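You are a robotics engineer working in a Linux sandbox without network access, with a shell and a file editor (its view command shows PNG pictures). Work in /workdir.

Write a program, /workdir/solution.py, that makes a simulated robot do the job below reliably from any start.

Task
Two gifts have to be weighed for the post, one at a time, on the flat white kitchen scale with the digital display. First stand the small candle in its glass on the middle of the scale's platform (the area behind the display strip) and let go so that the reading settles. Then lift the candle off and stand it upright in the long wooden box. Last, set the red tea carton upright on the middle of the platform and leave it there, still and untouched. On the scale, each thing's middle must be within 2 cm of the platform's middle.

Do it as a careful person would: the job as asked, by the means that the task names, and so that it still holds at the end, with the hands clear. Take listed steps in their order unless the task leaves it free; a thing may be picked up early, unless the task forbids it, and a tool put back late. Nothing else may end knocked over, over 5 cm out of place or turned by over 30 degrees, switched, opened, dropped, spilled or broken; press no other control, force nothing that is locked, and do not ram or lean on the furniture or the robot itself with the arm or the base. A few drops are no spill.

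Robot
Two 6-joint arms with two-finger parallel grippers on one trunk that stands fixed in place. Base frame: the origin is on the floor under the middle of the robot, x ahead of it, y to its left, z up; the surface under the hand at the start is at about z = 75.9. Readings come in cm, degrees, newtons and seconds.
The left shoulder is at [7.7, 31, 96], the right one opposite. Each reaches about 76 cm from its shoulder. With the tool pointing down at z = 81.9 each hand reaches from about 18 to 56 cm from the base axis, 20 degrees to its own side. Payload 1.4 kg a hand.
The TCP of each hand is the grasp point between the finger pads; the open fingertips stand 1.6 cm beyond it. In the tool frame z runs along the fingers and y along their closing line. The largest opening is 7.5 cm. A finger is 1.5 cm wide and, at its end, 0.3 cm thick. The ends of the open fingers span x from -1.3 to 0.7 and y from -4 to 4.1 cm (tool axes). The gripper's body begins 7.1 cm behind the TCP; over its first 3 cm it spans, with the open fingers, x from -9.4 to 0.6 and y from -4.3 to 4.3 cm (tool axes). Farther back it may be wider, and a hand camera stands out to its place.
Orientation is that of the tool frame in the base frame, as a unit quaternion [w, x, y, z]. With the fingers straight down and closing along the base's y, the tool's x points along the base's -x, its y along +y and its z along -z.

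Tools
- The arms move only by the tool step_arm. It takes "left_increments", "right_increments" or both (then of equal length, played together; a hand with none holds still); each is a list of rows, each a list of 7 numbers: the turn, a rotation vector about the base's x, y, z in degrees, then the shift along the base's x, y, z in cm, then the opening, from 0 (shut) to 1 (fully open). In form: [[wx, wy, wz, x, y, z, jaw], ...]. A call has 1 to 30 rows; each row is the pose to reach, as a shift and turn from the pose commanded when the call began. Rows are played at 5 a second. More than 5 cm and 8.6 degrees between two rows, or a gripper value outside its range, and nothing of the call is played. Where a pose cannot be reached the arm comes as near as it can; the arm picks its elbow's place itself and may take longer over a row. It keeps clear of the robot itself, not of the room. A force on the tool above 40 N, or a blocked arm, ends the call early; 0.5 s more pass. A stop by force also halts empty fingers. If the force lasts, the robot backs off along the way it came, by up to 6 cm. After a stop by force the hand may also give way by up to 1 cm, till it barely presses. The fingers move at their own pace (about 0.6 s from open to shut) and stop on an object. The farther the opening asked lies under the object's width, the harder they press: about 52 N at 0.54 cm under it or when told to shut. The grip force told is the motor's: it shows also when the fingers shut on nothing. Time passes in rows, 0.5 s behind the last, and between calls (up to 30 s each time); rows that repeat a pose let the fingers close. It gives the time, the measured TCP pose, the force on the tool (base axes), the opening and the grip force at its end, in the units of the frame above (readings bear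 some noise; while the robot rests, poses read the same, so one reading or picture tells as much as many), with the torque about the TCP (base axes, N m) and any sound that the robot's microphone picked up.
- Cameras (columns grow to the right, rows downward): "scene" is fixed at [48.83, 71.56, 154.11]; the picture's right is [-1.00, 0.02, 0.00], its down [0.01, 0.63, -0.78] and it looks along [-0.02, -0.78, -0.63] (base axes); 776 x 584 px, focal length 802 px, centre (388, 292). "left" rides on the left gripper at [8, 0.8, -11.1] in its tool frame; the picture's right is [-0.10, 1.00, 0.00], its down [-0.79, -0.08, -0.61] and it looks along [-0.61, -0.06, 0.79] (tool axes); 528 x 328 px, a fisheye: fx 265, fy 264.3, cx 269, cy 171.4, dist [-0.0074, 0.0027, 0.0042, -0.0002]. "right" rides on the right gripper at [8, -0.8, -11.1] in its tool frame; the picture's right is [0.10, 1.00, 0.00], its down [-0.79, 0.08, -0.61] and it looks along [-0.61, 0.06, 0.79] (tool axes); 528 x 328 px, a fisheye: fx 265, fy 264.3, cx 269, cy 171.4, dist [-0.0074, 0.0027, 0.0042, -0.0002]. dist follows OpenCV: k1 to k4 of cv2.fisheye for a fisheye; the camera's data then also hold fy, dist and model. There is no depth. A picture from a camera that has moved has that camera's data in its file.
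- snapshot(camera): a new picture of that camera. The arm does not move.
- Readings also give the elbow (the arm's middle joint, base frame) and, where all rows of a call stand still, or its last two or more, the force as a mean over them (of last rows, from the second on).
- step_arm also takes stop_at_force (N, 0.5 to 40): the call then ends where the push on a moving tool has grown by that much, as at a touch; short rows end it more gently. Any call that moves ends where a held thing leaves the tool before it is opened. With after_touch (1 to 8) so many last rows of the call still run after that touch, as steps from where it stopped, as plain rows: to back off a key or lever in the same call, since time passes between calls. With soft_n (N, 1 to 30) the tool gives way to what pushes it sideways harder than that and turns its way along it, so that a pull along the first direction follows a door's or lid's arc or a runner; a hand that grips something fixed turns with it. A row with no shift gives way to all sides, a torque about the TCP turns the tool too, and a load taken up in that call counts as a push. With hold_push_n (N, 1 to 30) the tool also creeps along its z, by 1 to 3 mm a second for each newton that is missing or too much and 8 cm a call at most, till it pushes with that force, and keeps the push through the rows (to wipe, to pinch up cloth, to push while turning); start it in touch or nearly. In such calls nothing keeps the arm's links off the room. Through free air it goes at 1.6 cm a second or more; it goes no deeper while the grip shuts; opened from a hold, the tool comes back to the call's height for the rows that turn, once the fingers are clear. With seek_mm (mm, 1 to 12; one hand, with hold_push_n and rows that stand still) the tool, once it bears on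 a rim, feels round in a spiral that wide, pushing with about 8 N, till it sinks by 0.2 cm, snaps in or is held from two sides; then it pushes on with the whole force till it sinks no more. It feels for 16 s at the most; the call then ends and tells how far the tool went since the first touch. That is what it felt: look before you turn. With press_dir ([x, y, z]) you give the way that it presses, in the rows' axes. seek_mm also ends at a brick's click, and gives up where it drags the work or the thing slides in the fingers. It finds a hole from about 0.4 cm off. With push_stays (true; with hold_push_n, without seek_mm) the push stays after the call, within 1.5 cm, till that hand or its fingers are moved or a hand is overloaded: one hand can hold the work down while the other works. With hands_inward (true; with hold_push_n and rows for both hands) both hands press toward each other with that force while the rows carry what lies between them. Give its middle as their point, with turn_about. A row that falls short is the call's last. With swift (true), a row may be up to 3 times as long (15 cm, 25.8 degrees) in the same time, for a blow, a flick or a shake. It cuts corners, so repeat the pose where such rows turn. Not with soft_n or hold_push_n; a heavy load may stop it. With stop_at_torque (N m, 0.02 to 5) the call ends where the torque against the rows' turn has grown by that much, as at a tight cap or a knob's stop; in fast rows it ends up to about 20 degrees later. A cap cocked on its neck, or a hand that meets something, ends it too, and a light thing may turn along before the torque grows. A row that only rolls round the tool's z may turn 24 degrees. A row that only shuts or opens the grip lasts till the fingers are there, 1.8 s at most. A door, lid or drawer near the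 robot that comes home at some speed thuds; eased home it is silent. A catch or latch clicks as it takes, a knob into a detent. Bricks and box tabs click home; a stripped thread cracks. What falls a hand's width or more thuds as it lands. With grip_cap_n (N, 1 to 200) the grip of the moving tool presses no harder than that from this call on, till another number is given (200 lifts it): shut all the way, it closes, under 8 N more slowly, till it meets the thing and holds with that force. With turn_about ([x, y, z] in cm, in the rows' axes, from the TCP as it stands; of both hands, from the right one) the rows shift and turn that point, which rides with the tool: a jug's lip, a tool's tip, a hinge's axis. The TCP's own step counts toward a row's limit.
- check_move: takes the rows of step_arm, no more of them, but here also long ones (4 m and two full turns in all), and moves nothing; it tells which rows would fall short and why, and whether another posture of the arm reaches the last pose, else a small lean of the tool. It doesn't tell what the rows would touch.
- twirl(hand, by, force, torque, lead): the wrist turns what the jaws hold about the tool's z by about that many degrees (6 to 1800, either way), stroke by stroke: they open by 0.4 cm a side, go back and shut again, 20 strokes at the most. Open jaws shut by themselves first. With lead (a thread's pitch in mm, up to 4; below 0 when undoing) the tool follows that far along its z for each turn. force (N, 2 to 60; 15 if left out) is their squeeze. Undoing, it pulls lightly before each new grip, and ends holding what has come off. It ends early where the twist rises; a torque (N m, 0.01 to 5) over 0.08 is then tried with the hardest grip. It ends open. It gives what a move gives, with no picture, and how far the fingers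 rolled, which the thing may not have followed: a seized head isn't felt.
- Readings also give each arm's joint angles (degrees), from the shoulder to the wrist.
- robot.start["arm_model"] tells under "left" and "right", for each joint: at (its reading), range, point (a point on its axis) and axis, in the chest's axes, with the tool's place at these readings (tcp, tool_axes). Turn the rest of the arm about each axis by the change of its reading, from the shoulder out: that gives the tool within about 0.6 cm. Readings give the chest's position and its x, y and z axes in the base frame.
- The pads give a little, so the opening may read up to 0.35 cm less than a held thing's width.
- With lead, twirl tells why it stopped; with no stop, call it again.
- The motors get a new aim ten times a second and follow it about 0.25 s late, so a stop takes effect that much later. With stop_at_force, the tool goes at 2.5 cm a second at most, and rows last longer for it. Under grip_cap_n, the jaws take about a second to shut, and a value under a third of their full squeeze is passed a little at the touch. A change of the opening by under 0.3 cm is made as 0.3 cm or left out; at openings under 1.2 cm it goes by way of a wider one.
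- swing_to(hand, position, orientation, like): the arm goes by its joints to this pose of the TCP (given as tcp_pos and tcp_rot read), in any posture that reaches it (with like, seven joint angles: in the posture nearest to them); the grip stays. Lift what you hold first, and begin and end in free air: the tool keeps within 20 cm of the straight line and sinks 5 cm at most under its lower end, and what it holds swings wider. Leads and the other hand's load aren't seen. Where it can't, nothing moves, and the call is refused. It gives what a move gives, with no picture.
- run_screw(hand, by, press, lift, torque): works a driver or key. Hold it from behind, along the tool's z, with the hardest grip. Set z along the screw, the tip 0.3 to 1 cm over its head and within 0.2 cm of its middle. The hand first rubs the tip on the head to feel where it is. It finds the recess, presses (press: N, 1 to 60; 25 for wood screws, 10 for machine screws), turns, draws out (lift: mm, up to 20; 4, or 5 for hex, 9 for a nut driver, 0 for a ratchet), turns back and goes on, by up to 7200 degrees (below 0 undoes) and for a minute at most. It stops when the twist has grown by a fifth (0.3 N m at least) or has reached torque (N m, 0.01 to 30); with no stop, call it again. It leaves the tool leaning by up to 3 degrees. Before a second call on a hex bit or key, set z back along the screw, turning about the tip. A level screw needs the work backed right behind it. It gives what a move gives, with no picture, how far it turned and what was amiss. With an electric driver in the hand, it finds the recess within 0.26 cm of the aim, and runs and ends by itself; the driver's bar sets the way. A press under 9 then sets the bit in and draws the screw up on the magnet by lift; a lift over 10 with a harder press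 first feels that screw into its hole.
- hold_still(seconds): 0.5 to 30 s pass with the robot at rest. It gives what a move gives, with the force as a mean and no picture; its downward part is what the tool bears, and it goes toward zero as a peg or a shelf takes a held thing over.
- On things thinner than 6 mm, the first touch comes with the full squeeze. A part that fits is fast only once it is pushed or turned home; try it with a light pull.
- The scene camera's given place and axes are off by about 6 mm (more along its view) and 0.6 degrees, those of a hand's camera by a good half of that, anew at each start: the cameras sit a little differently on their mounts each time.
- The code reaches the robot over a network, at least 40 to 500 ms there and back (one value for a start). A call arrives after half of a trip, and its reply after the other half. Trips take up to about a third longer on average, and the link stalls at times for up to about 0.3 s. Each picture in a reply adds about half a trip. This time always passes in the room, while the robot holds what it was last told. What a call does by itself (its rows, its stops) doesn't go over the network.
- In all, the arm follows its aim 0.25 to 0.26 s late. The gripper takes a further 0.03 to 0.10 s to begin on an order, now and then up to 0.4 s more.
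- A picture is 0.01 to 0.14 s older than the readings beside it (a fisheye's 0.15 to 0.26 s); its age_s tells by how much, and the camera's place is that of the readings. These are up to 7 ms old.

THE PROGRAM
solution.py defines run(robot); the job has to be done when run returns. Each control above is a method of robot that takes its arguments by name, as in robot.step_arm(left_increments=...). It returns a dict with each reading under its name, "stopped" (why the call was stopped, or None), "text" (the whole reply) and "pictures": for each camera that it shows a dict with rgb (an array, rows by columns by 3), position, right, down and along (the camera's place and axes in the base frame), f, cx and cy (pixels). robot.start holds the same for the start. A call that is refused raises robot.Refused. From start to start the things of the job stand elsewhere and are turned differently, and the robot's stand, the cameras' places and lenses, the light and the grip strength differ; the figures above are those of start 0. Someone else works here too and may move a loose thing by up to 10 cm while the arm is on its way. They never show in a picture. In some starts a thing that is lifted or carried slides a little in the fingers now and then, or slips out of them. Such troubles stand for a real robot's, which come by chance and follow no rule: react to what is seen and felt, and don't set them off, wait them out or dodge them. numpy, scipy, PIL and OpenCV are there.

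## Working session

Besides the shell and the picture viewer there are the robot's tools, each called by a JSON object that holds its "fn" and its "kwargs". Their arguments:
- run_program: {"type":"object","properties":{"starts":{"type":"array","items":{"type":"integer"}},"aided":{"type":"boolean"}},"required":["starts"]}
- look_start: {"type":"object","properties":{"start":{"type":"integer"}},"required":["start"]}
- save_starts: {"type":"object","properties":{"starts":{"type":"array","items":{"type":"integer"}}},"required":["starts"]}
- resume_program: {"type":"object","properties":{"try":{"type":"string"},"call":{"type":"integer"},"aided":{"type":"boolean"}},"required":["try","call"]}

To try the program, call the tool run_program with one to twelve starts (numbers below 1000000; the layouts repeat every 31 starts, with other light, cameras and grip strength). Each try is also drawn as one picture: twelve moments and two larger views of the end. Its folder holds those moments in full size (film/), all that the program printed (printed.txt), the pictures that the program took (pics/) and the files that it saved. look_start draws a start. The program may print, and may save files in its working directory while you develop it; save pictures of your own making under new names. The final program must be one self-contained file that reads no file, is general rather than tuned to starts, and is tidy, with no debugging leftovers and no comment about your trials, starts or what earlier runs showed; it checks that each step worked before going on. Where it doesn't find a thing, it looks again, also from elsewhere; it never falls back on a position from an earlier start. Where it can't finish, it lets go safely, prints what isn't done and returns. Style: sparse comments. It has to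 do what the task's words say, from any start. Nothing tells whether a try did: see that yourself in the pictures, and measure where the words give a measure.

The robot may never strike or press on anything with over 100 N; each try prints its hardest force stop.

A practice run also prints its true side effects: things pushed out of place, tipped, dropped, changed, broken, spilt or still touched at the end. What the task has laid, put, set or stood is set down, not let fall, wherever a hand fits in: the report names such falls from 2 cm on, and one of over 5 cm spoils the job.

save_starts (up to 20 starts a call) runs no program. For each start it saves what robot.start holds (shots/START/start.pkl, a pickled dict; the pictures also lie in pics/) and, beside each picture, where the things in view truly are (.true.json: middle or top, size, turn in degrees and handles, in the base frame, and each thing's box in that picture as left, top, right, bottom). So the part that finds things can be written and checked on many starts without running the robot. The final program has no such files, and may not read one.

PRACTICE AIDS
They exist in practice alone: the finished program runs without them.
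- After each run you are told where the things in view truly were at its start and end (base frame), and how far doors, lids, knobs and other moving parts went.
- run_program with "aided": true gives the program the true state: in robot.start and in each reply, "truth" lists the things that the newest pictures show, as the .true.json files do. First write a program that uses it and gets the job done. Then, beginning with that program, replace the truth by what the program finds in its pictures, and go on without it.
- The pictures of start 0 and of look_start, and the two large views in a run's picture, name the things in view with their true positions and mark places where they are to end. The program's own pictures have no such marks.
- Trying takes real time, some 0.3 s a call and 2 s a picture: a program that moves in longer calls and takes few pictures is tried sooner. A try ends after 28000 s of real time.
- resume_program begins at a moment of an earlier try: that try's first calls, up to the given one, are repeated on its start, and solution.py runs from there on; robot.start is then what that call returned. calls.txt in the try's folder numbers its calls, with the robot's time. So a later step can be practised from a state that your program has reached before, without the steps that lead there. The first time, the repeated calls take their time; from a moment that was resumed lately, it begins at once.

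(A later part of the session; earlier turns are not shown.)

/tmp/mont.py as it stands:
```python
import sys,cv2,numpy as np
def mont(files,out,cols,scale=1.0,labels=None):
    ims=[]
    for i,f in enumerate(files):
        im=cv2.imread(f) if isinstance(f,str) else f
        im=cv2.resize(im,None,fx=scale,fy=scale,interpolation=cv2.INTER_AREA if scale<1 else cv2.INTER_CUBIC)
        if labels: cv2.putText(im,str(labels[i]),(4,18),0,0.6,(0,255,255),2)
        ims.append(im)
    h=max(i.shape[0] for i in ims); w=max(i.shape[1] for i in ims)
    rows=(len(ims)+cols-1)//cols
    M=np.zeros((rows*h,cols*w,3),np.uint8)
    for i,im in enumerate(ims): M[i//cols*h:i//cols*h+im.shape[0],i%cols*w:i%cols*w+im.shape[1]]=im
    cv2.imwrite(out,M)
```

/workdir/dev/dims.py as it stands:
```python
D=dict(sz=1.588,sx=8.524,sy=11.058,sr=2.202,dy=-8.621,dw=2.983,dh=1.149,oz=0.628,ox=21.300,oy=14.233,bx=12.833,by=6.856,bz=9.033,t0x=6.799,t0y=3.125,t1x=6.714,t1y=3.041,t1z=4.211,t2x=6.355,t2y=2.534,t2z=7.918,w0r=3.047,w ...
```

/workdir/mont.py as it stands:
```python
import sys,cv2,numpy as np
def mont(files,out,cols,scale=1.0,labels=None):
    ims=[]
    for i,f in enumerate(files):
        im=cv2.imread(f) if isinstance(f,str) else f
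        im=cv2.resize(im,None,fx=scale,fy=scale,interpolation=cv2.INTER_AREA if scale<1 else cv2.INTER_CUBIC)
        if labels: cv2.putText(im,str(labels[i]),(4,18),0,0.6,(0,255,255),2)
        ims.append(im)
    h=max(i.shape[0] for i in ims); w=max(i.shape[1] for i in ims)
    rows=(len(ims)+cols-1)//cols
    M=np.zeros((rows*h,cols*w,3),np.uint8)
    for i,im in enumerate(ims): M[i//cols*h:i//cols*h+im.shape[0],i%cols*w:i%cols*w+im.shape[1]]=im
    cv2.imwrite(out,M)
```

```bash
cd /workdir; ls runs/006_start0 runs/006_start1; cat runs/006_start0/dev.txt | cut -c1-260; echo ------; cat runs/006_start1/dev.txt | cut -c1-260
```

```text
runs/006_start0:
calls.txt
dev.txt
film
film.png
log.pkl
pics
printed.txt
solution.py
v00.jpg
v01.jpg
v02.jpg
v03.jpg
v04.jpg

runs/006_start1:
calls.txt
dev.txt
film
film.png
log.pkl
pics
printed.txt
solution.py
v00.jpg
v01.jpg
v02.jpg
v03.jpg
v04.jpg
v05.jpg
v06.jpg
v07.jpg
v08.jpg
v09.jpg
v10.jpg
v11.jpg
v12.jpg
v13.jpg
v14.jpg
v15.jpg
v16.jpg
v17.jpg
v18.jpg
v19.jpg
v20.jpg
v21.jpg
v22.jpg
v23.jpg
v24.jpg
v25.jpg
v26.jpg
v27.jpg
v28.jpg
[0 t0]   routes [0.6  1.11 0.63 1.14  inf  inf  inf  inf  inf  inf  inf  inf]
[1 t3]   follow left n=11 miss [ 0.1  -0.11 -0.14] [-1. -1.  1. -1. -1.  1.] [-0.19  0.   -0.31  0.19  0.18 -0.11] 7.49
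[1 t3]   routes [1.68 2.25 1.71 2.28  inf  inf  inf  inf  inf  inf  inf  inf]
[2 t7]   follow right n=15 miss [-0.04  0.11 -0.18] [-1. -1.  1. -1. -1. -1.] [-0.04  0.05 -0.41  0.09 -0.   -0.05] 7.49
[3 t7]   routes [1.74 1.77 1.95 1.98 1.95 2.31 2.16 2.52  inf  inf  inf  inf]
[4 t11]   follow left n=15 miss [-0.07  0.03 -0.11] [ 1.  1. -1.  1.  1. -1.] [ 0.05 -0.19 -0.06 -0.16  0.18  0.13] 7.49
[5 t11]   routes [0.6  0.6  0.6  0.63  inf  inf  inf  inf  inf  inf  inf  inf]
[6 t13]   follow left n=7 miss [-0.09 -0.04  0.14] [ 1. -1.  1. -1.  1.  1.] [-0.51  0.15  0.2  -0.24 -0.61 -0.34] 7.49
[7 t13]   routes [1.74 2.13 1.77 2.16 1.95 2.22 1.98 2.25 2.19 2.76 2.22 2.79]
[8 t17]   follow left n=15 miss [0.03 0.11 0.02] [-1.  1. -1.  1. -1. -1.] [ 0.01 -0.23  0.23  0.02 -0.03  0.28] 7.49
[8 t17]   routes [1.74 1.77 1.95 1.98 1.95 2.31 2.16 2.52  inf  inf  inf  inf]
[9 t21]   follow right n=15 miss [0.01 0.07 0.09] [ 1.  1. -1.  1. -0. -1.] [ 0.22 -0.52  0.74 -0.62  0.71  0.7 ] 7.49
[10 t21]   routes [0.6  0.63 0.63 0.66  inf  inf  inf  inf  inf  inf  inf  inf]
[11 t23]   follow right n=7 miss [-0.07  0.12  0.21] [ 1. -1.  1. -1.  1.  1.] [-0.27  0.14  0.29 -0.16 -0.05 -0.29] 7.49
[12 t23]   routes [1.74 2.13 1.77 2.16 1.95 2.22 1.98 2.25 2.19 2.76 2.22 2.79]
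[13 t27]   follow right n=15 miss [-0.03  0.13 -0.12] [-1.  1. -1.  1. -1. -1.] [ 0.08  0.19 -0.41  0.1   0.15 -0.48] 7.49
[13 t27] find scale in ['scene'] [  0.55  53.27  -9.   314.2 ] [  0.35  53.12  -9.   135.77] [  0.21  55.67  -6.6  134.23]
[13 t27] find box in ['scene'] [ 0.4  26.28  8.48 94.2 ] [ 0.39 26.12  8.4  94.2 ] [ 0.15 25.9  12.3  94.2 ]
[13 t27] find carton in ['scene'] [  0.39  65.88 -22.88  45.78] [  0.09  65.58 -22.57  58.45] [  0.07  66.7  -23.4   58.45]
[13 t27] find tray in ['scene'] [ 0.18 78.4  10.5  92.62] [ 0.06 78.78 13.88 78.4 ] [ 0.03 80.72 18.68 57.38]
[13 t27] find scale in ['scene', 'left', 'left', 'right', 'right'] [  1.7   52.9   -7.5  315.77] [  1.07  52.9   -7.72 135.77] [  0.42  55.38  -5.1  135.8 ]
[13 t27] find box in ['scene', 'left', 'left', 'right', 'right'] [ 1.57 25.9   9.   95.78] [ 1.19 25.97  9.52 95.8 ] [ 0.64 26.05  6.98 94.2 ]
[13 t27] find carton in ['scene', 'left', 'left', 'right', 'right'] [  1.46  66.48 -22.2   45.78] [  1.44  66.32 -22.05  43.15] [  0.64  66.18 -22.12  58.45]
[13 t27] find tray in ['scene', 'left', 'left', 'right', 'right'] [ 0.56 79.   11.18 94.2 ] [  0.17  79.45   8.92 108.45] [  0.09  84.25  33.3  118.42]
[13 t27] find lamp in ['scene', 'left', 'left', 'right', 'right'] [ 0.55 86.    9.7   0.  ] [ 0.55 86.    9.86  0.  ] [ 0.49 85.16  9.3   0.  ]
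[13 t27] find napkins in ['scene', 'left', 'left', 'right', 'right'] [ 0.78 73.   19.57 88.42] [ 0.64 72.47 19.43 95.25] [ 0.53 71.95 19.28 71.55]
[13 t27] find shaker in ['scene', 'left', 'left', 'right', 'right'] [ 1.34 78.08 -3.22  0.  ] [ 1.3  77.92 -3.11  0.  ] [ 1.05 82.72  0.29  0.  ]
[13 t27] find second shaker in ['scene', 'left', 'left', 'right', 'right'] [ 1.05 82.72  0.29  0.  ] [ 1.04 82.76  0.22  0.  ] [ 0.74 81.92  0.34  0.  ]
[13 t27] find candle in ['scene', 'left', 'left', 'right', 'right'] [ 1.31 73.    8.    0.  ] [ 1.31 72.96  8.    0.  ] [ 0.89 72.32  7.72  0.  ]
[13 t27]  view 0 scene scale:0.82/1.0 box:0.72/1.0 carton:0.71/1.0 tray:0.78/0.4 lamp:0.44/0.8 napkin:0.58/1.0 shaker:0.85/1.0 second:0.88/0.7 candle:0.73/0.5
[13 t27]  view 1 left scale:0.82/0.4 box:0.75/0.7 carton:0.67/0.2 tray:0.39/0.5 napkin:0.68/0.1 candle:0.70/0.4
[13 t27]  view 2 left scale:0.53/1.0 box:0.74/0.4 carton:0.77/0.6 tray:0.50/0.7 napkin:0.62/0.9 shaker:0.88/1.0 second:0.88/0.9 candle:0.71/0.8
[13 t27]  view 3 right scale:0.67/0.9 box:0.78/1.0 carton:0.73/0.8 tray:0.71/0.3 lamp:0.86/0.1 napkin:0.53/0.3 candle:0.60/1.0
[13 t27]  view 4 right scale:0.66/1.0 box:0.67/0.8 carton:0.74/1.0 tray:0.58/0.7 lamp:0.79/0.7 napkin:0.62/1.0 candle:0.57/1.0
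[13 t27]     scale true [53.03 -7.77 76.9 ] tilt 0 err [-0.1   0.26 -0.01] yaw 0.4 
[13 t27]     box true [26.2  8.8 80.5] tilt 0 err [-0.23  0.15  0.01] yaw 0.2 
[13 t27]     carton true [ 66.5 -22.6  79.9] tilt 0 err [-0.05  0.42  0.  ] yaw 0.7 
[13 t27]     candle true [73.3  7.6 80.1] tilt 0 err [-0.2   0.41  0.  ] yaw 0.0 
[13 t27] plan candle (np.float64(6.531935155715215), Grasp(side='left', yaw=np.float64(4.349296375108018), pitch=65, height=5.2, slope=25))
[13 t27]   routes [1.71 1.74 3.39 3.42 2.19 2.31 3.6  3.99  inf  inf  inf  inf]
[14 t63]   follow left n=24 miss [0.06 0.18 0.16] [ 1.  1. -1. -1.  1.  1.] [ 0.17  0.19 -0.03 -0.05  0.1   0.4 ] 7.49
[16 t63] Traceback (most recent call last):
  File "solution.py", line 1464, in run
    try: _run(Spy(robot))
         ~~~~^^^^^^^^^^^^
  File "solution.py", line 1424, in run
    Job(robot).do()
    ~~~~~~~~~~~~~^^
  File "solution.py", line 1415, in do
    self.transfer("candle", "scale")
    ~~~~~~~~~~~~~^^^^^^^^^^^^^^^^^^^
  File "solution.py", line 1406, in transfer
    stop = self.bring(name, grasp, goal, self.pick(name, grasp))
                                         ~~~~~~~~~^^^^^^^^^^^^^
  File "solution.py", line 1352, in pick
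    stop = self.close_in(name, grasp)
  File "solution.py", line 1331, in close_in
    seen = self.look([side, "scene"], KINDS) if distance == 6 else self.look([side], [name])
           ~~~~~~~~~^^^^^^^^^^^^^^^^^^^^^^^^
  File "solution.py", line 1285, in look
    seen = self.world.update(views, watched)
  File "solution.py", line 909, in update
    best = self.search(views, name, pose.pos[:2], MOVED_AT_MOST)
  File "solution.py", line 863, in search
    scores = np.vstack([self.scan(views, name, spots[tiles == t], yaws, step / 2) for t in range(tiles.max() + 1)])
                        ~~~~~~~~~^^^^^^^^^^^^^^^^^^^^^^^^^^^^^^^^^^^^^^^^^^^^^^^^
  File "solution.py", line 823, in scan
    free = sample(view.free, uv) > 0
           ~~~~~~^^^^^^^^^^^^^^^
  File "solution.py", line 331, in sample
    values = cv2.remap(image, padded, None, cv2.INTER_LINEAR, borderMode=cv2.BORDER_CONSTANT)
cv2.error: OpenCV(4.12.0) /io/opencv/modules/imgproc/src/imgwarp.cpp:1703: error: (-215:Assertion failed) !_map1.empty() in function 'remap'


------
[0 t0]   routes [1.47 1.98 1.5  2.01 1.68 2.19 1.71 2.22  inf  inf  inf  inf]
[1 t4]   follow left n=14 miss [-0.2   0.11 -0.01] [-1. -1.  1. -1.  1. -1.] [ 0.19  0.28 -0.31  0.28 -0.42  0.2 ] 7.49
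[1 t4]   routes [0.66 1.14 0.69 1.17  inf  inf  inf  inf  inf  inf  inf  inf]
[2 t7]   follow right n=11 miss [ 0.09  0.18 -0.14] [-1. -1.  1. -1. -1.  1.] [-0.15  0.18 -0.47  0.22  0.33 -0.12] 7.49
[3 t7]   routes [1.74 1.77 1.95 1.98 1.95 2.31 2.16 2.52  inf  inf  inf  inf]
[4 t11]   follow left n=15 miss [-0.13  0.1  -0.17] [ 1.  1. -1.  1. -1.  1.] [ 0.51  0.19 -0.6   0.14  0.77  0.03] 7.49
[5 t11]   routes [0.6  0.6  0.6  0.63  inf  inf  inf  inf  inf  inf  inf  inf]
[6 t14]   follow left n=7 miss [-0.22 -0.22 -0.01] [ 1. -1.  1. -1.  1.  1.] [-0.47 -0.22  0.29 -0.49  0.16 -0.4 ] 7.49
[7 t14]   routes [1.74 2.13 1.77 2.16 1.95 2.22 1.98 2.25 2.19 2.76 2.22 2.79]
[8 t18]   follow left n=15 miss [0.09 0.05 0.19] [-1.  1. -1.  1.  1. -1.] [-0.1  -0.3   0.7  -0.41  0.05  0.24] 7.49
[8 t18]   routes [1.74 1.77 1.95 1.98 1.95 2.31 2.16 2.52  inf  inf  inf  inf]
[9 t23]   follow right n=15 miss [ 0.08 -0.2  -0.03] [ 1.  1. -1.  1.  1. -1.] [ 0.29 -0.19  0.12 -0.22 -0.18  0.27] 7.49
[10 t23]   routes [0.6  0.6  0.6  0.63  inf  inf  inf  inf  inf  inf  inf  inf]
[11 t25]   follow right n=7 miss [-0.02  0.11  0.14] [ 1. -1.  1. -1. -1.  1.] [-0.3  -0.21  0.47 -0.31 -0.15 -0.07] 7.49
[12 t25]   routes [1.74 2.13 1.77 2.16 1.95 2.22 1.98 2.25 2.19 2.76 2.22 2.79]
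[13 t30]   follow right n=15 miss [-0.02 -0.02 -0.08] [-1.  1. -1.  1. -1. -1.] [ 0.08  0.01 -0.19  0.18  0.03  0.01] 7.49
[13 t30] find scale in ['scene'] [  0.45  56.88   2.62 224.2 ] [ 0.26 56.73  2.77 44.2 ] [ 0.15 59.27  0.22 45.8 ]
[13 t30] find box in ['scene'] [  0.32  67.6   29.17 142.62] [  0.32  67.45  29.25 142.62] [  0.14  66.47  30.22 142.62]
[13 t30] find carton in ['scene'] [  0.35  41.35  -9.45 135.77] [  0.31  41.73  -9.52 135.77] [  0.19  37.97  -6.3  137.38]
[13 t30] find tray in ['scene'] [  0.17  74.73 -21.75   4.75] [  0.08  73.97 -21.6    4.75] [  0.06  77.95 -21.9  169.97]
[13 t30] find scale in ['scene', 'left', 'left', 'right', 'right'] [  2.12  56.27   3.9  225.8 ] [  1.89  55.97   3.97 225.8 ] [ 1.3  56.12  3.9  45.8 ]
[13 t30] find box in ['scene', 'left', 'left', 'right', 'right'] [  1.35  67.97  29.7  142.62] [  1.34  67.9   29.77 142.62] [  1.31  67.97  29.48 141.6 ]
[13 t30] find carton in ['scene', 'left', 'left', 'right', 'right'] [  1.52  41.27  -9.6  135.77] [  1.48  41.35  -9.52 135.8 ] [  1.2   40.97  -9.3  134.2 ]
[13 t30] find tray in ['scene', 'left', 'left', 'right', 'right'] [  1.    74.5  -22.12   5.78] [  0.91  75.03 -22.2    4.2 ] [  0.06  76.75 -45.45  12.65]
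[13 t30] find lamp in ['scene', 'left', 'left', 'right', 'right'] [  0.74  73.1  -29.32   0.  ] [  0.72  73.18 -29.36   0.  ] [  0.72  73.18 -29.36   0.  ]
[13 t30] find napkins in ['scene', 'left', 'left', 'right', 'right'] [  0.47  65.65 -26.62 166.83] [  0.42  83.35 -16.8   -1.05] [  0.41  83.35 -16.73 176.83]
[13 t30] find shaker in ['scene', 'left', 'left', 'right', 'right'] [  1.05  60.38 -21.32   0.  ] [  1.05  60.42 -21.32   0.  ] [  0.95  59.82 -21.32   0.  ]
[13 t30] find second shaker in ['scene', 'left', 'left', 'right', 'right'] [  0.19  57.98 -21.32   0.  ] [  0.06  58.9  -17.12   0.  ] [  0.05  59.26 -17.16   0.  ]
[13 t30] find candle in ['scene', 'left', 'left', 'right', 'right'] [  1.12  71.48 -16.32   0.  ] [  1.12  71.52 -16.28   0.  ] [  1.11  71.52 -16.28   0.  ]
[13 t30]  view 0 scene scale:0.78/1.0 box:0.68/1.0 carton:0.79/0.8 tray:0.67/0.4 lamp:0.43/0.8 candle:0.70/0.8
[13 t30]  view 1 left scale:0.65/0.9 box:0.72/0.7 carton:0.71/0.3 tray:0.77/0.2 candle:0.85/0.4
[13 t30]  view 2 left scale:0.69/1.0 box:0.73/1.0 carton:0.71/1.0 tray:0.44/0.8 lamp:0.76/0.4 napkin:0.49/0.6 shaker:0.59/0.5 candle:0.63/1.0
[13 t30]  view 3 right scale:0.80/0.8 box:0.57/0.1 carton:0.68/1.0 tray:0.76/0.4 lamp:0.79/0.5 napkin:0.44/0.9 shaker:0.89/0.6
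[13 t30]  view 4 right scale:0.79/1.0 box:0.67/0.8 carton:0.73/0.8 tray:0.69/0.9 lamp:0.77/0.8 napkin:0.57/0.8 shaker:0.88/1.0 candle:0.76/0.7
[13 t30]     scale true [55.83  3.57 76.9 ] tilt 0 err [ 0.23  0.17 -0.01] yaw 0.2 
[13 t30]     carton true [41.  -9.9 79.9] tilt 0 err [0.2  0.2  0.01] yaw 0.2 
[13 t30]     candle true [ 71.2 -16.8  80.1] tilt 0 err [ 0.25  0.36 -0.  ] yaw 0.0 
[13 t30]   routes [1.14 1.17 1.35 1.38 1.35 1.74 1.56 1.95  inf  inf  inf  inf]
[14 t63]   follow left n=11 miss [-0.03  0.07 -0.09] [ 1.  1. -1.  1.  1.  1.] [ 0.13  0.31 -0.52  0.43  0.02  0.24] 7.49
[15 t63]   routes [0.57 0.6  0.6  0.63  inf  inf  inf  inf  inf  inf  inf  inf]
[16 t66]   follow left n=6 miss [-0.   -0.04 -0.06] [ 1. -1.  1. -1.  0.  1.] [-0.11  0.28 -0.42  0.43 -0.03  0.1 ] 7.49
[17 t66]   routes [1.14 1.53 1.17 1.56 1.35 1.62 1.38 1.65 1.59 2.13 1.62 2.16]
[18 t69]   follow left n=11 miss [0.06 0.22 0.09] [-1.  1. -1.  1. -1.  1.] [ 0.   -0.6   0.74 -0.23 -0.34 -0.26] 7.49
[18 t69]   routes [1.14 1.17 1.35 1.38 1.35 1.71 1.56 1.92  inf  inf  inf  inf]
[19 t72]   follow right n=11 miss [ 0.01 -0.04 -0.09] [ 1.  1. -1.  1.  1. -0.] [ 0.19  0.22 -0.43  0.43  0.1  -0.16] 7.49
[20 t72]   routes [0.57 0.6  0.6  0.63  inf  inf  inf  inf  inf  inf  inf  inf]
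[21 t75]   follow right n=6 miss [-0.04  0.07 -0.06] [ 1. -1.  1. -1.  1. -1.] [-0.18  0.07 -0.15  0.04 -0.03  0.16] 7.49
[22 t75]   routes [1.14 1.53 1.17 1.56 1.35 1.62 1.38 1.65 1.59 2.13 1.62 2.16]
[23 t79]   follow right n=11 miss [ 0.06 -0.11  0.12] [-1.  1. -1.  1. -1.  1.] [ 0.01 -0.43  0.66 -0.33 -0.04 -0.05] 7.49
[23 t79] find scale in ['scene'] [  0.5   56.12   3.67 224.23] [ 0.31 55.98  3.9  45.8 ] [ 0.17 58.67  1.12 45.8 ]
[23 t79] find box in ['scene'] [  0.35  67.6   29.62 142.62] [  0.35  67.75  29.55 142.62] [  0.32  67.75  29.25 141.55]
[23 t79] find carton in ['scene'] [  0.35  41.35  -9.97 135.77] [  0.35  41.27  -9.82 135.77] [  0.19  38.88  -7.65 137.35]
[23 t79] find tray in ['scene'] [  0.17  74.65 -22.27   5.8 ] [  0.12  73.97 -22.28   4.22] [  0.06  77.8  -22.43 169.97]
[23 t79] find scale in ['scene', 'left', 'left', 'right', 'right', 'left', 'left', 'right', 'right'] [  3.48  55.9    3.67 224.23] [  3.44  55.97   3.75 225.77] [  2.59  55.83   3.53 221.55]
[23 t79] find box in ['scene', 'left', 'left', 'right', 'right', 'left', 'left', 'right', 'right'] [  2.74  67.6   29.62 142.62] [  2.73  67.75  29.47 142.62] [  2.7   67.75  29.48 143.17]
[23 t79] find carton in ['scene', 'left', 'left', 'right', 'right', 'left', 'left', 'right', 'right'] [  2.76  40.97  -9.75 135.77] [  2.73  41.12  -9.68 135.8 ] [  0.99  42.25 -11.02 134.75]
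[23 t79] find tray in ['scene', 'left', 'left', 'right', 'right', 'left', 'left', 'right', 'right'] [  1.7   74.28 -22.27   5.8 ] [  1.31  73.97 -21.97   8.45] [  1.23  75.03 -22.43   4.2 ]
[23 t79] find lamp in ['scene', 'left', 'left', 'right', 'right', 'left', 'left', 'right', 'right'] [  1.9   72.76 -29.47   0.  ] [  1.88  72.96 -29.63   0.  ] [  1.83  72.52 -29.2    0.  ]
[23 t79] find napkins in ['scene', 'left', 'left', 'right', 'right', 'left', 'left', 'right', 'right'] [  0.93  82.98 -16.88 176.83] [  0.91  82.9  -16.72  -2.63] [  0.65  74.88 -23.77  43.15]
[23 t79] find shaker in ['scene', 'left', 'left', 'right', 'right', 'left', 'left', 'right', 'right'] [  2.66  60.   -21.47   0.  ] [  2.63  60.16 -21.47   0.  ] [  2.63  63.56 -26.27   0.  ]
[23 t79] find second shaker in ['scene', 'left', 'left', 'right', 'right', 'left', 'left', 'right', 'right'] [  2.48  63.36 -26.15   0.  ] [  2.48  63.36 -26.15   0.  ] [  2.12  63.28 -25.99   0.  ]
[23 t79] find candle in ['scene', 'left', 'left', 'right', 'right', 'left', 'left', 'right', 'right'] [  2.21  71.2  -16.44   0.  ] [  2.19  71.2  -16.4    0.  ] [  2.15  71.28 -16.48   0.  ]
[23 t79]  view 5 scene scale:0.78/1.0 box:0.68/1.0 carton:0.79/0.8 tray:0.78/0.3 lamp:0.37/1.0 napkin:0.48/1.0 candle:0.68/0.8
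[23 t79]  view 6 left scale:0.65/0.9 box:0.72/0.7 carton:0.72/0.3 tray:0.78/0.2 candle:0.85/0.4
[23 t79]  view 7 left scale:0.69/1.0 box:0.73/1.0 carton:0.71/1.0 tray:0.50/0.7 lamp:0.78/0.6 napkin:0.52/0.9 shaker:0.66/0.5 candle:0.64/1.0
[23 t79]  view 8 right scale:0.80/0.8 box:0.57/0.1 carton:0.68/1.0 tray:0.76/0.5 lamp:0.76/0.6 shaker:0.89/0.6 second:0.89/1.0
[23 t79]  view 9 right scale:0.79/1.0 box:0.67/0.8 carton:0.73/0.8 tray:0.73/0.9 lamp:0.79/0.7 napkin:0.67/0.8 shaker:0.88/1.0 second:0.89/1.0 candle:0.76/0.7
[23 t79]  view 10 left scale:0.58/0.8 box:0.70/0.8 carton:0.72/1.0 lamp:0.79/0.9 napkin:0.54/0.3 shaker:0.49/1.0 candle:0.58/1.0
[23 t79]  view 11 left scale:0.67/1.0 box:0.72/1.0 carton:0.66/0.5 tray:0.55/0.6 lamp:0.80/0.9 napkin:0.60/0.9 shaker:0.57/1.0 second:0.59/0.6 candle:0.62/1.0
[23 t79]  view 12 right scale:0.72/0.8 box:0.70/1.0 carton:0.76/1.0 tray:0.74/0.5 lamp:0.40/0.4 napkin:0.62/0.2 shaker:0.89/1.0 second:0.90/1.0 candle:0.71/0.5
[23 t79]  view 13 right scale:0.71/0.8 box:0.63/1.0 carton:0.77/0.9 tray:0.75/0.8 lamp:0.75/0.9 napkin:0.62/0.9 shaker:0.87/1.0 second:0.89/1.0 candle:0.75/0.6
[23 t79]     scale true [55.83  3.57 76.9 ] tilt 0 err [-0.04  0.09 -0.01] yaw 0.2 
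[23 t79]     carton true [41.  -9.9 79.9] tilt 0 err [-0.04  0.11  0.02] yaw 0.2 
[23 t79]     candle true [ 71.2 -16.8  80.1] tilt 0 err [ 0.03  0.26 -0.  ] yaw 0.0 
[23 t79] plan candle (np.float64(2.460906499480291), Grasp(side='right', yaw=np.float64(-10.84779415194132), pitch=55, height=5.2, slope=65))
[23 t79]   routes [ inf  inf 2.61 2.64  inf  inf 2.82 3.21  inf  inf  inf  inf]
[24 t114]   follow right n=24 miss [-0.05  0.01  0.32] [ 1.  1. -1. -1.  1.  1.] [-0.02  0.4  -0.09 -0.1   0.06  0.32] 7.49
[26 t114] MOVED napkins [  0.29  82.67 -16.86 175.94] [  0.43  82.74 -17.01 174.2 ]
[26 t114]  view 14 right tray:0.76/0.4 lamp:0.63/0.6 napkin:0.68/0.8 second:0.58/0.6 candle:0.71/0.4
[26 t114]  view 15 scene scale:0.78/0.6 box:0.67/1.0 carton:0.86/0.4 tray:0.73/0.3 lamp:0.34/0.9 napkin:0.48/1.0 candle:0.60/0.5
[26 t114]     scale true [55.83  3.57 76.9 ] tilt 0 err [-0.05  0.09 -0.01] yaw 0.2 
[26 t114]     carton true [41.  -9.9 79.9] tilt 0 err [-0.06  0.09  0.02] yaw 0.2 
[26 t114]     candle true [ 71.2 -16.8  80.1] tilt 0 err [-0.07  0.23 -0.  ] yaw 0.0 
[26 t114] off [5.84 0.03 9.64]
[27 t122]   follow right n=9 miss [-0.   -0.02 -0.1 ] [-1.  1. -1. -1. -1. -1.] [ 0.03  0.05 -0.41  0.47 -0.04 -0.29] 7.49
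[28 t122]  view 16 right tray:0.69/0.3 lamp:0.47/0.5 napkin:0.58/0.6 shaker:0.49/0.5 second:0.81/0.4 candle:0.66/0.8
[28 t122]     scale true [55.83  3.57 76.9 ] tilt 0 err [-0.11  0.07 -0.01] yaw 0.1 
[28 t122]     carton true [41.  -9.9 79.9] tilt 0 err [-0.13  0.09  0.02] yaw 0.2 
[28 t122]     candle true [ 71.2 -16.8  80.1] tilt 0 err [-0.2   0.08  0.  ] yaw 0.0 
[28 t122] off [ 2.96 -0.34  5.17]
[29 t125]   follow right n=6 miss [-0.03  0.04  0.04] [-1.  1. -1. -1. -1. -1.] [-0.02  0.11 -0.11 -0.03 -0.06 -0.49] 7.49
[30 t125]  view 17 right tray:0.68/0.2 lamp:0.43/0.5 napkin:0.64/0.6 shaker:0.73/0.5 candle:0.67/1.0
[30 t125]     scale true [55.83  3.57 76.9 ] tilt 0 err [-0.13  0.07 -0.01] yaw 0.1 
[30 t125]     carton true [41.  -9.9 79.9] tilt 0 err [-0.15  0.09  0.02] yaw 0.1 
[30 t125]     candle true [ 71.2 -16.8  80.1] tilt 0 err [-0.29  0.09  0.  ] yaw 0.0 
[30 t125] off [ 1.49 -0.09  2.59]
[31 t128]   follow right n=6 miss [ 0.09 -0.    0.02] [-1.  1. -1. -1. -1. -1.] [ 0.02 -0.27  0.56 -0.26  0.07  0.36] 7.49
[32 t128]  view 18 right tray:0.63/0.3 lamp:0.48/0.4 napkin:0.65/0.2 shaker:0.78/0.4 candle:0.61/0.9
[32 t128]     scale true [55.83  3.57 76.9 ] tilt 0 err [-0.15  0.06 -0.01] yaw 0.1 
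[32 t128]     carton true [41.  -9.9 79.9] tilt 0 err [-0.17  0.09  0.02] yaw 0.1 
[32 t128]     candle true [ 71.2 -16.8  80.1] tilt 0 err [-0.35  0.09  0.  ] yaw 0.0 
[32 t128] off [ 0.05 -0.07 -0.09]
[34 t133]   follow right n=6 miss [-0.34 -0.04 -1.07] [ 1. -1.  1.  1.  1.  1.] [-0.05 -0.68 -0.41 -0.18 -0.09 -0.13] 6.77
[35 t133]  view 19 right tray:0.68/0.2 lamp:0.49/0.5 napkin:0.73/0.2 shaker:0.71/0.5 candle:0.59/0.8
[35 t133]     scale true [55.83  3.57 76.9 ] tilt 0 err [-0.15  0.06 -0.01] yaw 0.1 
[35 t133]     carton true [41.  -9.9 79.9] tilt 0 err [-0.17  0.08  0.02] yaw 0.1 
[35 t133]     candle true [ 70.4 -16.9  81.2] tilt 1 err [-0.41  0.14  0.18] yaw 0.0 [ 0.11  0.18 -0.14  0.    0.03 -0.05]
[35 t133]   routes [ 3.22  7.23   inf  4.51  1.79 20.11  5.81  1.73 16.5   7.45  1.77  6.5    inf  2.24  2.3    inf  2.62  2.1 ]
[36 t139]   follow right n=19 miss [0.01 0.07 0.05] [ 1.  1.  1. -1.  1.  1.] [ 0.07 -0.07  0.44 -0.56  0.43 -0.13] 6.77
[38 t139] MOVED napkins [  0.26  82.66 -17.07 175.55] [  0.34  82.74 -17.14  -2.63]
[38 t139]  view 20 right scale:0.76/0.3 box:0.67/0.7 tray:0.66/0.4 lamp:0.64/0.7 napkin:0.62/1.0 candle:0.55/0.8
[38 t139]  view 21 scene scale:0.85/0.5 box:0.67/1.0 carton:0.77/0.8 tray:0.78/0.4 lamp:0.37/1.0 napkin:0.41/1.0 candle:0.61/0.6
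[38 t139]     scale true [55.83  3.57 76.9 ] tilt 0 err [-0.16  0.06 -0.02] yaw 0.1 
[38 t139]     box true [67.6 29.  80.5] tilt 0 err [-0.18  0.3   0.01] yaw -0.7 
[38 t139]     carton true [41.  -9.9 79.9] tilt 0 err [-0.18  0.06  0.02] yaw 0.2 
[38 t139]     candle true [57.5  2.3 84.5] tilt 0 err [-0.51  0.09  0.04] yaw 0.0 [ 0.19  2.51 -0.16  0.09  0.05 -0.17]
[39 t146]   follow right n=6 miss [-0.05 -0.18 -0.25] [-1.  1.  1. -1.  1. -1.] [ 0.01 -0.04 -0.63  0.66 -0.37  0.13] 6.77
[40 t148]   follow right n=4 miss [ 0.01 -0.24  0.35] [-0.  1. -1. -1. -1.  1.] [ 0.17  0.54 -0.05 -0.65 -0.04  0.08] 6.77
[40 t148] down 0.4 [ 0.01 -0.24 -0.05]
[42 t154]   follow right n=12 miss [0.27 0.23 0.91] [ 1. -1.  1.  1.  1.  1.] [0.13 0.75 0.21 0.55 0.38 0.24] 7.49
[44 t154] MOVED napkins [  0.27  82.77 -17.14  -2.7 ] [  0.45  82.69 -18.64 158.95]
[44 t154] MOVED shaker [  0.32  59.23 -21.13   0.  ] [  0.41  58.88 -20.9    0.  ]
[44 t154]  view 22 right scale:0.79/0.4 box:0.63/1.0 tray:0.67/0.5 lamp:0.80/0.7 napkin:0.72/1.0 shaker:0.76/1.0 second:0.67/0.6 candle:0.66/1.0
[44 t154]  view 23 scene scale:0.81/0.8 box:0.67/1.0 carton:0.76/0.8 tray:0.72/0.4 lamp:0.37/1.0 napkin:0.35/1.0 candle:0.64/1.0
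[44 t154]     scale true [55.83  3.57 76.9 ] tilt 0 err [-0.17  0.04 -0.02] yaw 0.1 
[44 t154]     box true [67.6 29.  80.5] tilt 0 err [-0.19  0.27  0.01] yaw -0.7 
[44 t154]     carton true [41.  -9.9 79.9] tilt 0 err [-0.19  0.03  0.02] yaw 0.2 
[44 t154]     candle true [57.5  2.2 81.1] tilt 0 err [-0.21  0.19  0.01] yaw 0.0 
[45 t164] plan candle (np.float64(4.136099395441911), Grasp(side='left', yaw=np.float64(-28.30343721278903), pitch=45, height=5.2, slope=45))
[45 t164]   routes [2.01 3.3  2.04 3.33 2.22 3.27 2.25 3.3  2.46 3.15 2.49 3.18]
[46 t176]   follow right n=24 miss [-0.07  0.02  0.12] [-1. -1.  1.  1. -1. -1.] [ 0.07  0.1   0.19 -0.24 -0.12 -0.24] 7.49
[46 t176]   routes [1.68 1.71 2.85 2.88 1.89 2.28 3.06 3.45  inf  inf  inf  inf]
[47 t181]   follow left n=21 miss [0.18 0.11 0.34] [ 1.  1. -1. -1. -1. -1.] [ 0.37  0.16  0.47 -0.42  0.47 -0.08] 7.49
[49 t181] MOVED napkins [  0.07  82.39 -18.42 162.33] [  0.31  82.84 -17.22 176.83]
[49 t181]  view 24 left scale:0.66/0.3 box:0.60/0.5 carton:0.76/0.5 tray:0.43/0.6 lamp:0.72/0.5 napkin:0.59/1.0 shaker:0.78/1.0 second:0.75/0.5 candle:0.65/1.0
[49 t181]  view 25 scene scale:0.82/0.8 box:0.67/1.0 carton:0.78/0.8 tray:0.78/0.4 lamp:0.34/1.0 napkin:0.42/1.0 candle:0.56/1.0
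[49 t181]     scale true [55.83  3.57 76.9 ] tilt 0 err [-0.06 -0.03 -0.02] yaw -0.0 
[49 t181]     box true [67.6 29.  80.5] tilt 0 err [-0.05  0.18  0.01] yaw -0.8 
[49 t181]     carton true [41.  -9.9 79.9] tilt 0 err [-0.11 -0.02  0.02] yaw 0.0 
[49 t181]     candle true [57.5  2.2 81.1] tilt 0 err [-0.13  0.03  0.01] yaw 0.0 
[49 t181] off [-0.33 -0.51 10.88]
[50 t189]   follow left n=9 miss [-0.37  0.03 -0.34] [ 1.  1. -1. -1.  1.  1.] [ 0.01  0.02 -0.46 -0.28  0.63  0.37] 7.49
[51 t190]   follow left n=1 miss [ 0.06  0.11 -0.07] [-1.  1. -1. -0.  0.  0.] [ 0.09  0.11 -0.6   0.86 -0.24 -0.34] 7.49
[52 t191]   follow left n=1 miss [ 0.21 -0.23  0.29] [ 1. -1. -0. -0.  0.  0.] [-0.17 -0.08  0.5   0.99 -0.45 -0.23] 7.49
[53 t192]   follow left n=1 miss [-0.02  0.09 -0.09] [-1. -1.  1. -0.  0.  0.] [ 0.05  0.01 -0.22  1.16 -0.56 -0.34] 7.49
[54 t192]  view 26 left scale:0.47/0.4 box:0.68/0.4 carton:0.74/0.4 lamp:0.74/0.5 napkin:0.59/0.8 shaker:0.80/1.0 second:0.47/0.4 candle:0.69/1.0
[54 t192]     scale true [55.83  3.57 76.9 ] tilt 0 err [-0.05 -0.06 -0.01] yaw -0.1 
[54 t192]     box true [67.6 29.  80.5] tilt 0 err [-0.03  0.15  0.01] yaw -0.8 
[54 t192]     carton true [41.  -9.9 79.9] tilt 0 err [-0.1  -0.04  0.03] yaw 0.0 
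[54 t192]     candle true [57.5  2.2 81.1] tilt 0 err [-0.14  0.05  0.  ] yaw 0.0 
[54 t192] off [-0.2   0.06  5.89]
[55 t196]   follow left n=6 miss [0.14 0.1  0.11] [-0.  1. -1.  1.  1.  1.] [ 0.05  0.12 -0.19  0.46 -0.43 -0.16] 7.49
[56 t197]   follow left n=1 miss [-0.06 -0.05 -0.11] [1. 0. 1. 0. 0. 0.] [-0.04 -0.19  0.22 -0.3   0.05 -0.25] 7.49
[57 t197]  view 27 left scale:0.53/0.3 box:0.66/0.3 carton:0.69/0.3 lamp:0.69/0.5 napkin:0.68/0.7 shaker:0.80/1.0 second:0.85/0.5 candle:0.66/1.0
[57 t197]     scale true [55.83  3.57 76.9 ] tilt 0 err [-0.03 -0.07 -0.01] yaw -0.1 
[57 t197]     box true [67.6 29.  80.5] tilt 0 err [0.   0.13 0.  ] yaw -0.9 
[57 t197]     carton true [41.  -9.9 79.9] tilt 0 err [-0.09 -0.05  0.03] yaw -0.0 
[57 t197]     candle true [57.5  2.2 81.1] tilt 0 err [-0.15  0.    0.  ] yaw 0.0 
[57 t197] off [-0.05 -0.09  2.91]
[58 t200]   follow left n=6 miss [-0.02 -0.07  0.02] [ 0.  1. -1.  1. -1. -1.] [-0.13 -0.08  0.27 -0.31 -0.24  0.01] 7.49
[59 t200]  view 28 left scale:0.47/0.3 box:0.68/0.3 carton:0.68/0.2 lamp:0.68/0.5 napkin:0.66/0.5 shaker:0.71/1.0 candle:0.62/1.0
[59 t200]     scale true [55.83  3.57 76.9 ] tilt 0 err [-0.01 -0.09 -0.01] yaw -0.1 
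[59 t200]     box true [67.6 29.  80.5] tilt 0 err [0.03 0.11 0.01] yaw -0.9 
[59 t200]     carton true [41.  -9.9 79.9] tilt 0 err [-0.08 -0.05  0.03] yaw -0.0 
[59 t200]     candle true [57.5  2.2 81.1] tilt 0 err [-0.15  0.01  0.  ] yaw 0.0 
[59 t200] off [-0.03  0.05 -0.05]
[61 t206] STOPPED time_s: 205.9
left_tcp_pos: [57.62, 2.0, 86.89]
left_tcp_rot: [0.395, 0.247, 0.88, -0.092]
left_contact_force: [1.7, -1.8, 1.2]
left_ft_torque: [0.03, 0.09, 0.0]
left_grip_width: 1.72
left_grasp_force: 0.0
left_joint angles: [28.6, 43.7, 0.0, 80.6, 7.9, 89.9, -2.7]
left_elbow: [23.8, 20.3, 115.09]
right_tcp_pos: [21.39, -52.07, 103.12]
right_tcp_rot: [0.154, 0.457, 0.872, -0.081]
right_contact_force: [0.5, 0.0, 0.5]
right_ft_torque: [0.0, 0.01, 0.01]
right_grip_width: 7.49
right_grasp_force: 0.0
right_joint angles: [-55.0, -8.5, 0.0, 100.6, 67.9, 90.2, 0.2]
right_elbow: [4.9, -28.5, 122.11]
left joints allow a turn about the tool's z of: [110.0, -120.0]
chest position: [0.01, 0.01, 96.01]
chest axes: [[1.0, 0.0, 0.0], [0.0, 1.0, 0.0], [0.0, 0.0, 1.0]]
stopped in row 6 (left hand): the held thing left the tool; the commanded pose is now the measured one
[61 t206] Traceback (most recent call last):
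  File "solution.py", line 1464, in run
    try: _run(Spy(robot))
         ~~~~^^^^^^^^^^^^
  File "solution.py", line 1424, in run
    Job(robot).do()
    ~~~~~~~~~~~~~^^
  File "solution.py", line 1417, in do
    self.transfer("candle", "box")
    ~~~~~~~~~~~~~^^^^^^^^^^^^^^^^^
  File "solution.py", line 1406, in transfer
    stop = self.bring(name, grasp, goal, self.pick(name, grasp))
                                         ~~~~~~~~~^^^^^^^^^^^^^
  File "solution.py", line 1358, in pick
    self.go(side, Planner(self.world, side).straight(here, lifted), SLOW, load=GIFTS[name].weight)
    ~~~~~~~^^^^^^^^^^^^^^^^^^^^^^^^^^^^^^^^^^^^^^^^^^^^^^^^^^^^^^^^^^^^^^^^^^^^^^^^^^^^^^^^^^^^^^^
  File "solution.py", line 1260, in go
    arm.follow(paced(arm.chain, arm.q, path, speed), **options)
    ~~~~~~~~~~^^^^^^^^^^^^^^^^^^^^^^^^^^^^^^^^^^^^^^^^^^^^^^^^^
  File "solution.py", line 989, in follow
    self.play(aims + aims[-1:])
    ~~~~~~~~~^^^^^^^^^^^^^^^^^^
  File "solution.py", line 974, in play
    raise Interrupted(reply["stopped"] or "the arm fell short")
<run_path>.Interrupted: stopped in row 6 (left hand): the held thing left the tool; the commanded pose is now the measured one
```

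```bash
cd /workdir; cat dev/new.py; cat runs/006_start1/calls.txt | cut -c1-150 | tail -40
```

```text
import os; os.environ["OMP_NUM_THREADS"]=os.environ["OPENBLAS_NUM_THREADS"]="1"
import sys,pickle,json,glob,os,time; sys.path.insert(0,'/workdir')
from mont import mont
exec(open('/workdir/dev/dims.py').read())
for _f in sorted(glob.glob('/workdir/src/*.py')): exec(compile(open(_f).read(),_f,'exec'))
np.set_printoptions(precision=2,suppress=True,linewidth=170)
def start_of(s): return pickle.load(open(f'/workdir/shots/{s}/start.pkl','rb'))
def log_of(run): return pickle.load(open(f'/workdir/runs/{run}/log.pkl','rb'))
NAMES={'jar candle':'candle','tea box':'carton','peg box':'box','kitchen scale':'scale','oval tray':'tray','table pepper shaker':'shaker','table salt shaker':'second shaker','battery table lamp':'lamp','napkin holder':'napkins'}
def true_things(truth,complete=True):
    W={}
    for t in truth:
        if t['name'] in NAMES and 'centre' in t: W[NAMES[t['name']]]=np.array([*t['centre'][:2],t['yaw']])
    for t in truth:
        if t['name']=='peg box' and 'top' in t: W.setdefault('box',np.array([*t['top'][:2],t['yaw']]))
        if t['name']=='kitchen scale pan': W.setdefault('scale',np.array([*(np.array(t['top'])-about_z(t['yaw'])@[0,1.8,0])[:2],t['yaw']]))
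    if complete:
        c=W['candle']; R=about_z(c[2]+135)[:2,:2]
        for n,p in {'tray':(79.2,10.6,-85),'shaker':(78.3,-3.7,-135),'second shaker':(83.1,-.3,-135),'lamp':(86.3,9.2,-135),'napkins':(73.5,19.1,-95)}.items():
            W.setdefault(n,np.r_[c[:2]+R@(np.array(p[:2])-[73.3,7.6]),p[2]+c[2]+135])
    return W
def shot_truth(s): return true_things([t for c in ('scene','left','right') for t in json.load(open(f'/workdir/shots/{s}/pics/000_{c}.true.json'))['things']])
class FakeArm:
    def __init__(s,start,side): s.side=side; s.chain=Chain(start,side); s.update(start)
    def update(s,r):
        k=s.side
        if k+'_tcp_pos' in r:
            s.q=s.chain.inverse(Pose(np.array(r[k+'_tcp_pos']),Rotation.from_quat(np.roll(r[k+'_tcp_rot'],-1)).as_matrix()))[0]; s.opening=r[k+'_grip_width']
def fake_world(start): return World({k:FakeArm(start,k) for k in SIDES})
def put_truth(w,T,spread=None):
    for n in KINDS:
        if n in T: w.stand(n,upright(T[n][0],T[n][1],0,T[n][2]),STANDING_SPREAD if spread is None else spread)
def draw(w,view,names=None,S=1.5,x=None,mask=True):
    x=w.belief.mean if x is None else x
    im=view.rgb[...,::-1].copy()
    if mask:
        c,_=cv2.findContours(view.free,cv2.RETR_LIST,cv2.CHAIN_APPROX_NONE); cv2.drawContours(im,c,-1,(255,0,255),1)
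    im=cv2.resize(im,None,fx=S,fy=S,interpolation=cv2.INTER_CUBIC)
    for t in w.traces(view,names or list(w.things),x):
        for u in (w.projected(view,t,x)[0]+.5)*S-.5: cv2.circle(im,tuple(np.clip(np.round(u*8),-999,99999).astype(int).tolist()),10,(255,0,0),-1,cv2.LINE_AA,3)
    return im
def views_of(run):
    L=log_of(run); w=fake_world(L[0][1])
    for tag,r in L:
        for a in w.arms.values(): a.update(r)
        for cam,p in r.get('pictures',{}).items():
            if tag!='start': yield w,w.view(cam,p),r
def fmt(rep): return ' '.join(f'{n[:6]}:{m:.2f}/{s:.1f}' for n,(m,s) in rep.items())
def rebuild():
    exec(compile(open('/workdir/src/b_shapes.py').read(),'b','exec'),globals())
def dim_tables(keys):
    out={}
    for k in keys:
        D[k]+=.001; rebuild(); out[k]=(dict(D),SCALE_FACE.copy(),TRAY_EDGE.copy()); D[k]-=.001
    rebuild(); return out
def dim_normal(w,v,names,keys,tabs,reach=2.5,info=0,pull=0):
    global D,SCALE_FACE,TRAY_EDGE
    x,cov=w.belief.mean,w.belief.cov; H=np.zeros((len(keys),)*2); g=np.zeros(len(keys)); C=np.zeros((len(keys),len(x))); base=(D,SCALE_FACE,TRAY_EDGE)
    for t in w.traces(v,names,x):
        pose=w.outlined(v,t.name,x); cam=v.posed(w.camera(v,x))
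        f=lambda: finger_outline(v.opening) if t.name=='fingers' else KINDS[t.name].outline(pose.local(cam.pose.pos))
        R0=f(); idx=np.array([np.abs(R0[:,:6]-r[:6]).sum(1).argmin() for r in t.rows])
        uv,n,sl=w.projected(v,t,x); sl=np.einsum('ni,nij->nj',n,sl); J=np.zeros((len(uv),len(keys)))
        for i,k in enumerate(keys):
            D,SCALE_FACE,TRAY_EDGE=tabs[k]; R=f()
            if R.shape==R0.shape: J[:,i]=((cam.project(pose.place(R[idx,:3]))-uv)*n).sum(1)/.001
        D,SCALE_FACE,TRAY_EDGE=base; J[np.abs(J)>300]=0
        o=np.linspace(-reach,reach,33); c=v.contrast(uv+o[:,None,None]*n,n,t.rows[:,9:],1); b=c.argmax(0)
        wt=sureness(c.max(0))**2*(np.abs(b-16)<16)/1.5/(1+(3*o[b]/reach)**2)
        H+=J.T@(J*wt[:,None]); g+=J.T@(wt*o[b]); C+=J.T@(sl*wt[:,None]); info=info+sl.T@(sl*wt[:,None]); pull=pull+sl.T@(wt*o[b])
    m,P=w.prior; post=np.linalg.solve(np.eye(len(x))+P@info,P); dx=m+post@(pull+info@(x-m))-x
    return H-C@post@C.T,g-C@dx
_ff=World.fine_fit
def _fine(s,*a): s.prior=(s.belief.mean.copy(),s.belief.cov.copy()); return _ff(s,*a)
World.fine_fit=_fine
def save_dims(): open('/workdir/dev/dims.py','w').write('D=dict('+','.join(f'{k}={v:.3f}' for k,v in D.items())+')\n')
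cv2.setNumThreads(1)
def plot(P,title='',size=(500,380)):
    """P: list of (x,y,bgr,marker)"""
    im=np.full((size[1],size[0],3),255,np.uint8); X=np.array([p[:2] for p in P],float); lo=np.minimum(X.min(0),0)-.05; hi=np.maximum(X.max(0),0)+.05
    f=lambda x,y:(int(40+(x-lo[0])/(hi[0]-lo[0])*(size[0]-50)),int(size[1]-20-(y-lo[1])/(hi[1]-lo[1])*(size[1]-30)))
    for a in (0,1):
        st=10**np.floor(np.log10((hi-lo)[a]/1.5)); st*=.5 if (hi-lo)[a]/st<4 else 1
        for t in np.arange(np.ceil(lo[a]/st),hi[a]/st)*st:
            p,q=((t,lo[1]),(t,hi[1])) if a==0 else ((lo[0],t),(hi[0],t)); cv2.line(im,f(*p),f(*q),(0,0,0) if abs(t)<1e-9 else (215,215,215)); u=f(*p); cv2.putText(im,'%.3g'%t,(u[0]-(35 if a else 8),u[1]+(3 if a else 14)),0,.38,(0,0,0))
    for x,y,c,m in P: cv2.drawMarker(im,f(x,y),c,m,7)
    cv2.putText(im,title,(60,20),0,.6,(0,0,0)); return im

VERBOSE=True
def note(*a):
    if VERBOSE: print(*a)
def goal_spots(w,goal):
    if goal=='scale': return [(w.pose('scale').place(PLATFORM_MIDDLE),0)]
    return [(w.pose('box').place([x,0,BOX_FLOOR]),(x/7)**2) for x in (0,-3,3,-6,6)]
22 75.1 s snapshot
23 78.7 s step_arm
24 114.4 s step_arm
25 114.7 s snapshot
26 115.0 s snapshot
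27 122.4 s step_arm
28 122.7 s snapshot
29 125.4 s step_arm
30 125.7 s snapshot
31 128.4 s step_arm
32 128.7 s snapshot
33 131.0 s step_arm
34 133.2 s step_arm
35 133.4 s snapshot
36 139.0 s step_arm
37 139.2 s snapshot
38 139.6 s snapshot
39 146.5 s step_arm
40 148.2 s step_arm
41 150.8 s step_arm
42 154.2 s step_arm
43 154.4 s snapshot
44 154.8 s snapshot
45 163.8 s hold_still
46 175.8 s step_arm
47 181.1 s step_arm
48 181.3 s snapshot
49 181.7 s snapshot
50 189.0 s step_arm
51 190.2 s step_arm
52 191.3 s step_arm
53 192.5 s step_arm
54 192.7 s snapshot
55 195.8 s step_arm
56 197.0 s step_arm
57 197.2 s snapshot
58 200.4 s step_arm
59 200.7 s snapshot
60 203.4 s step_arm
61 205.9 s step_arm
```

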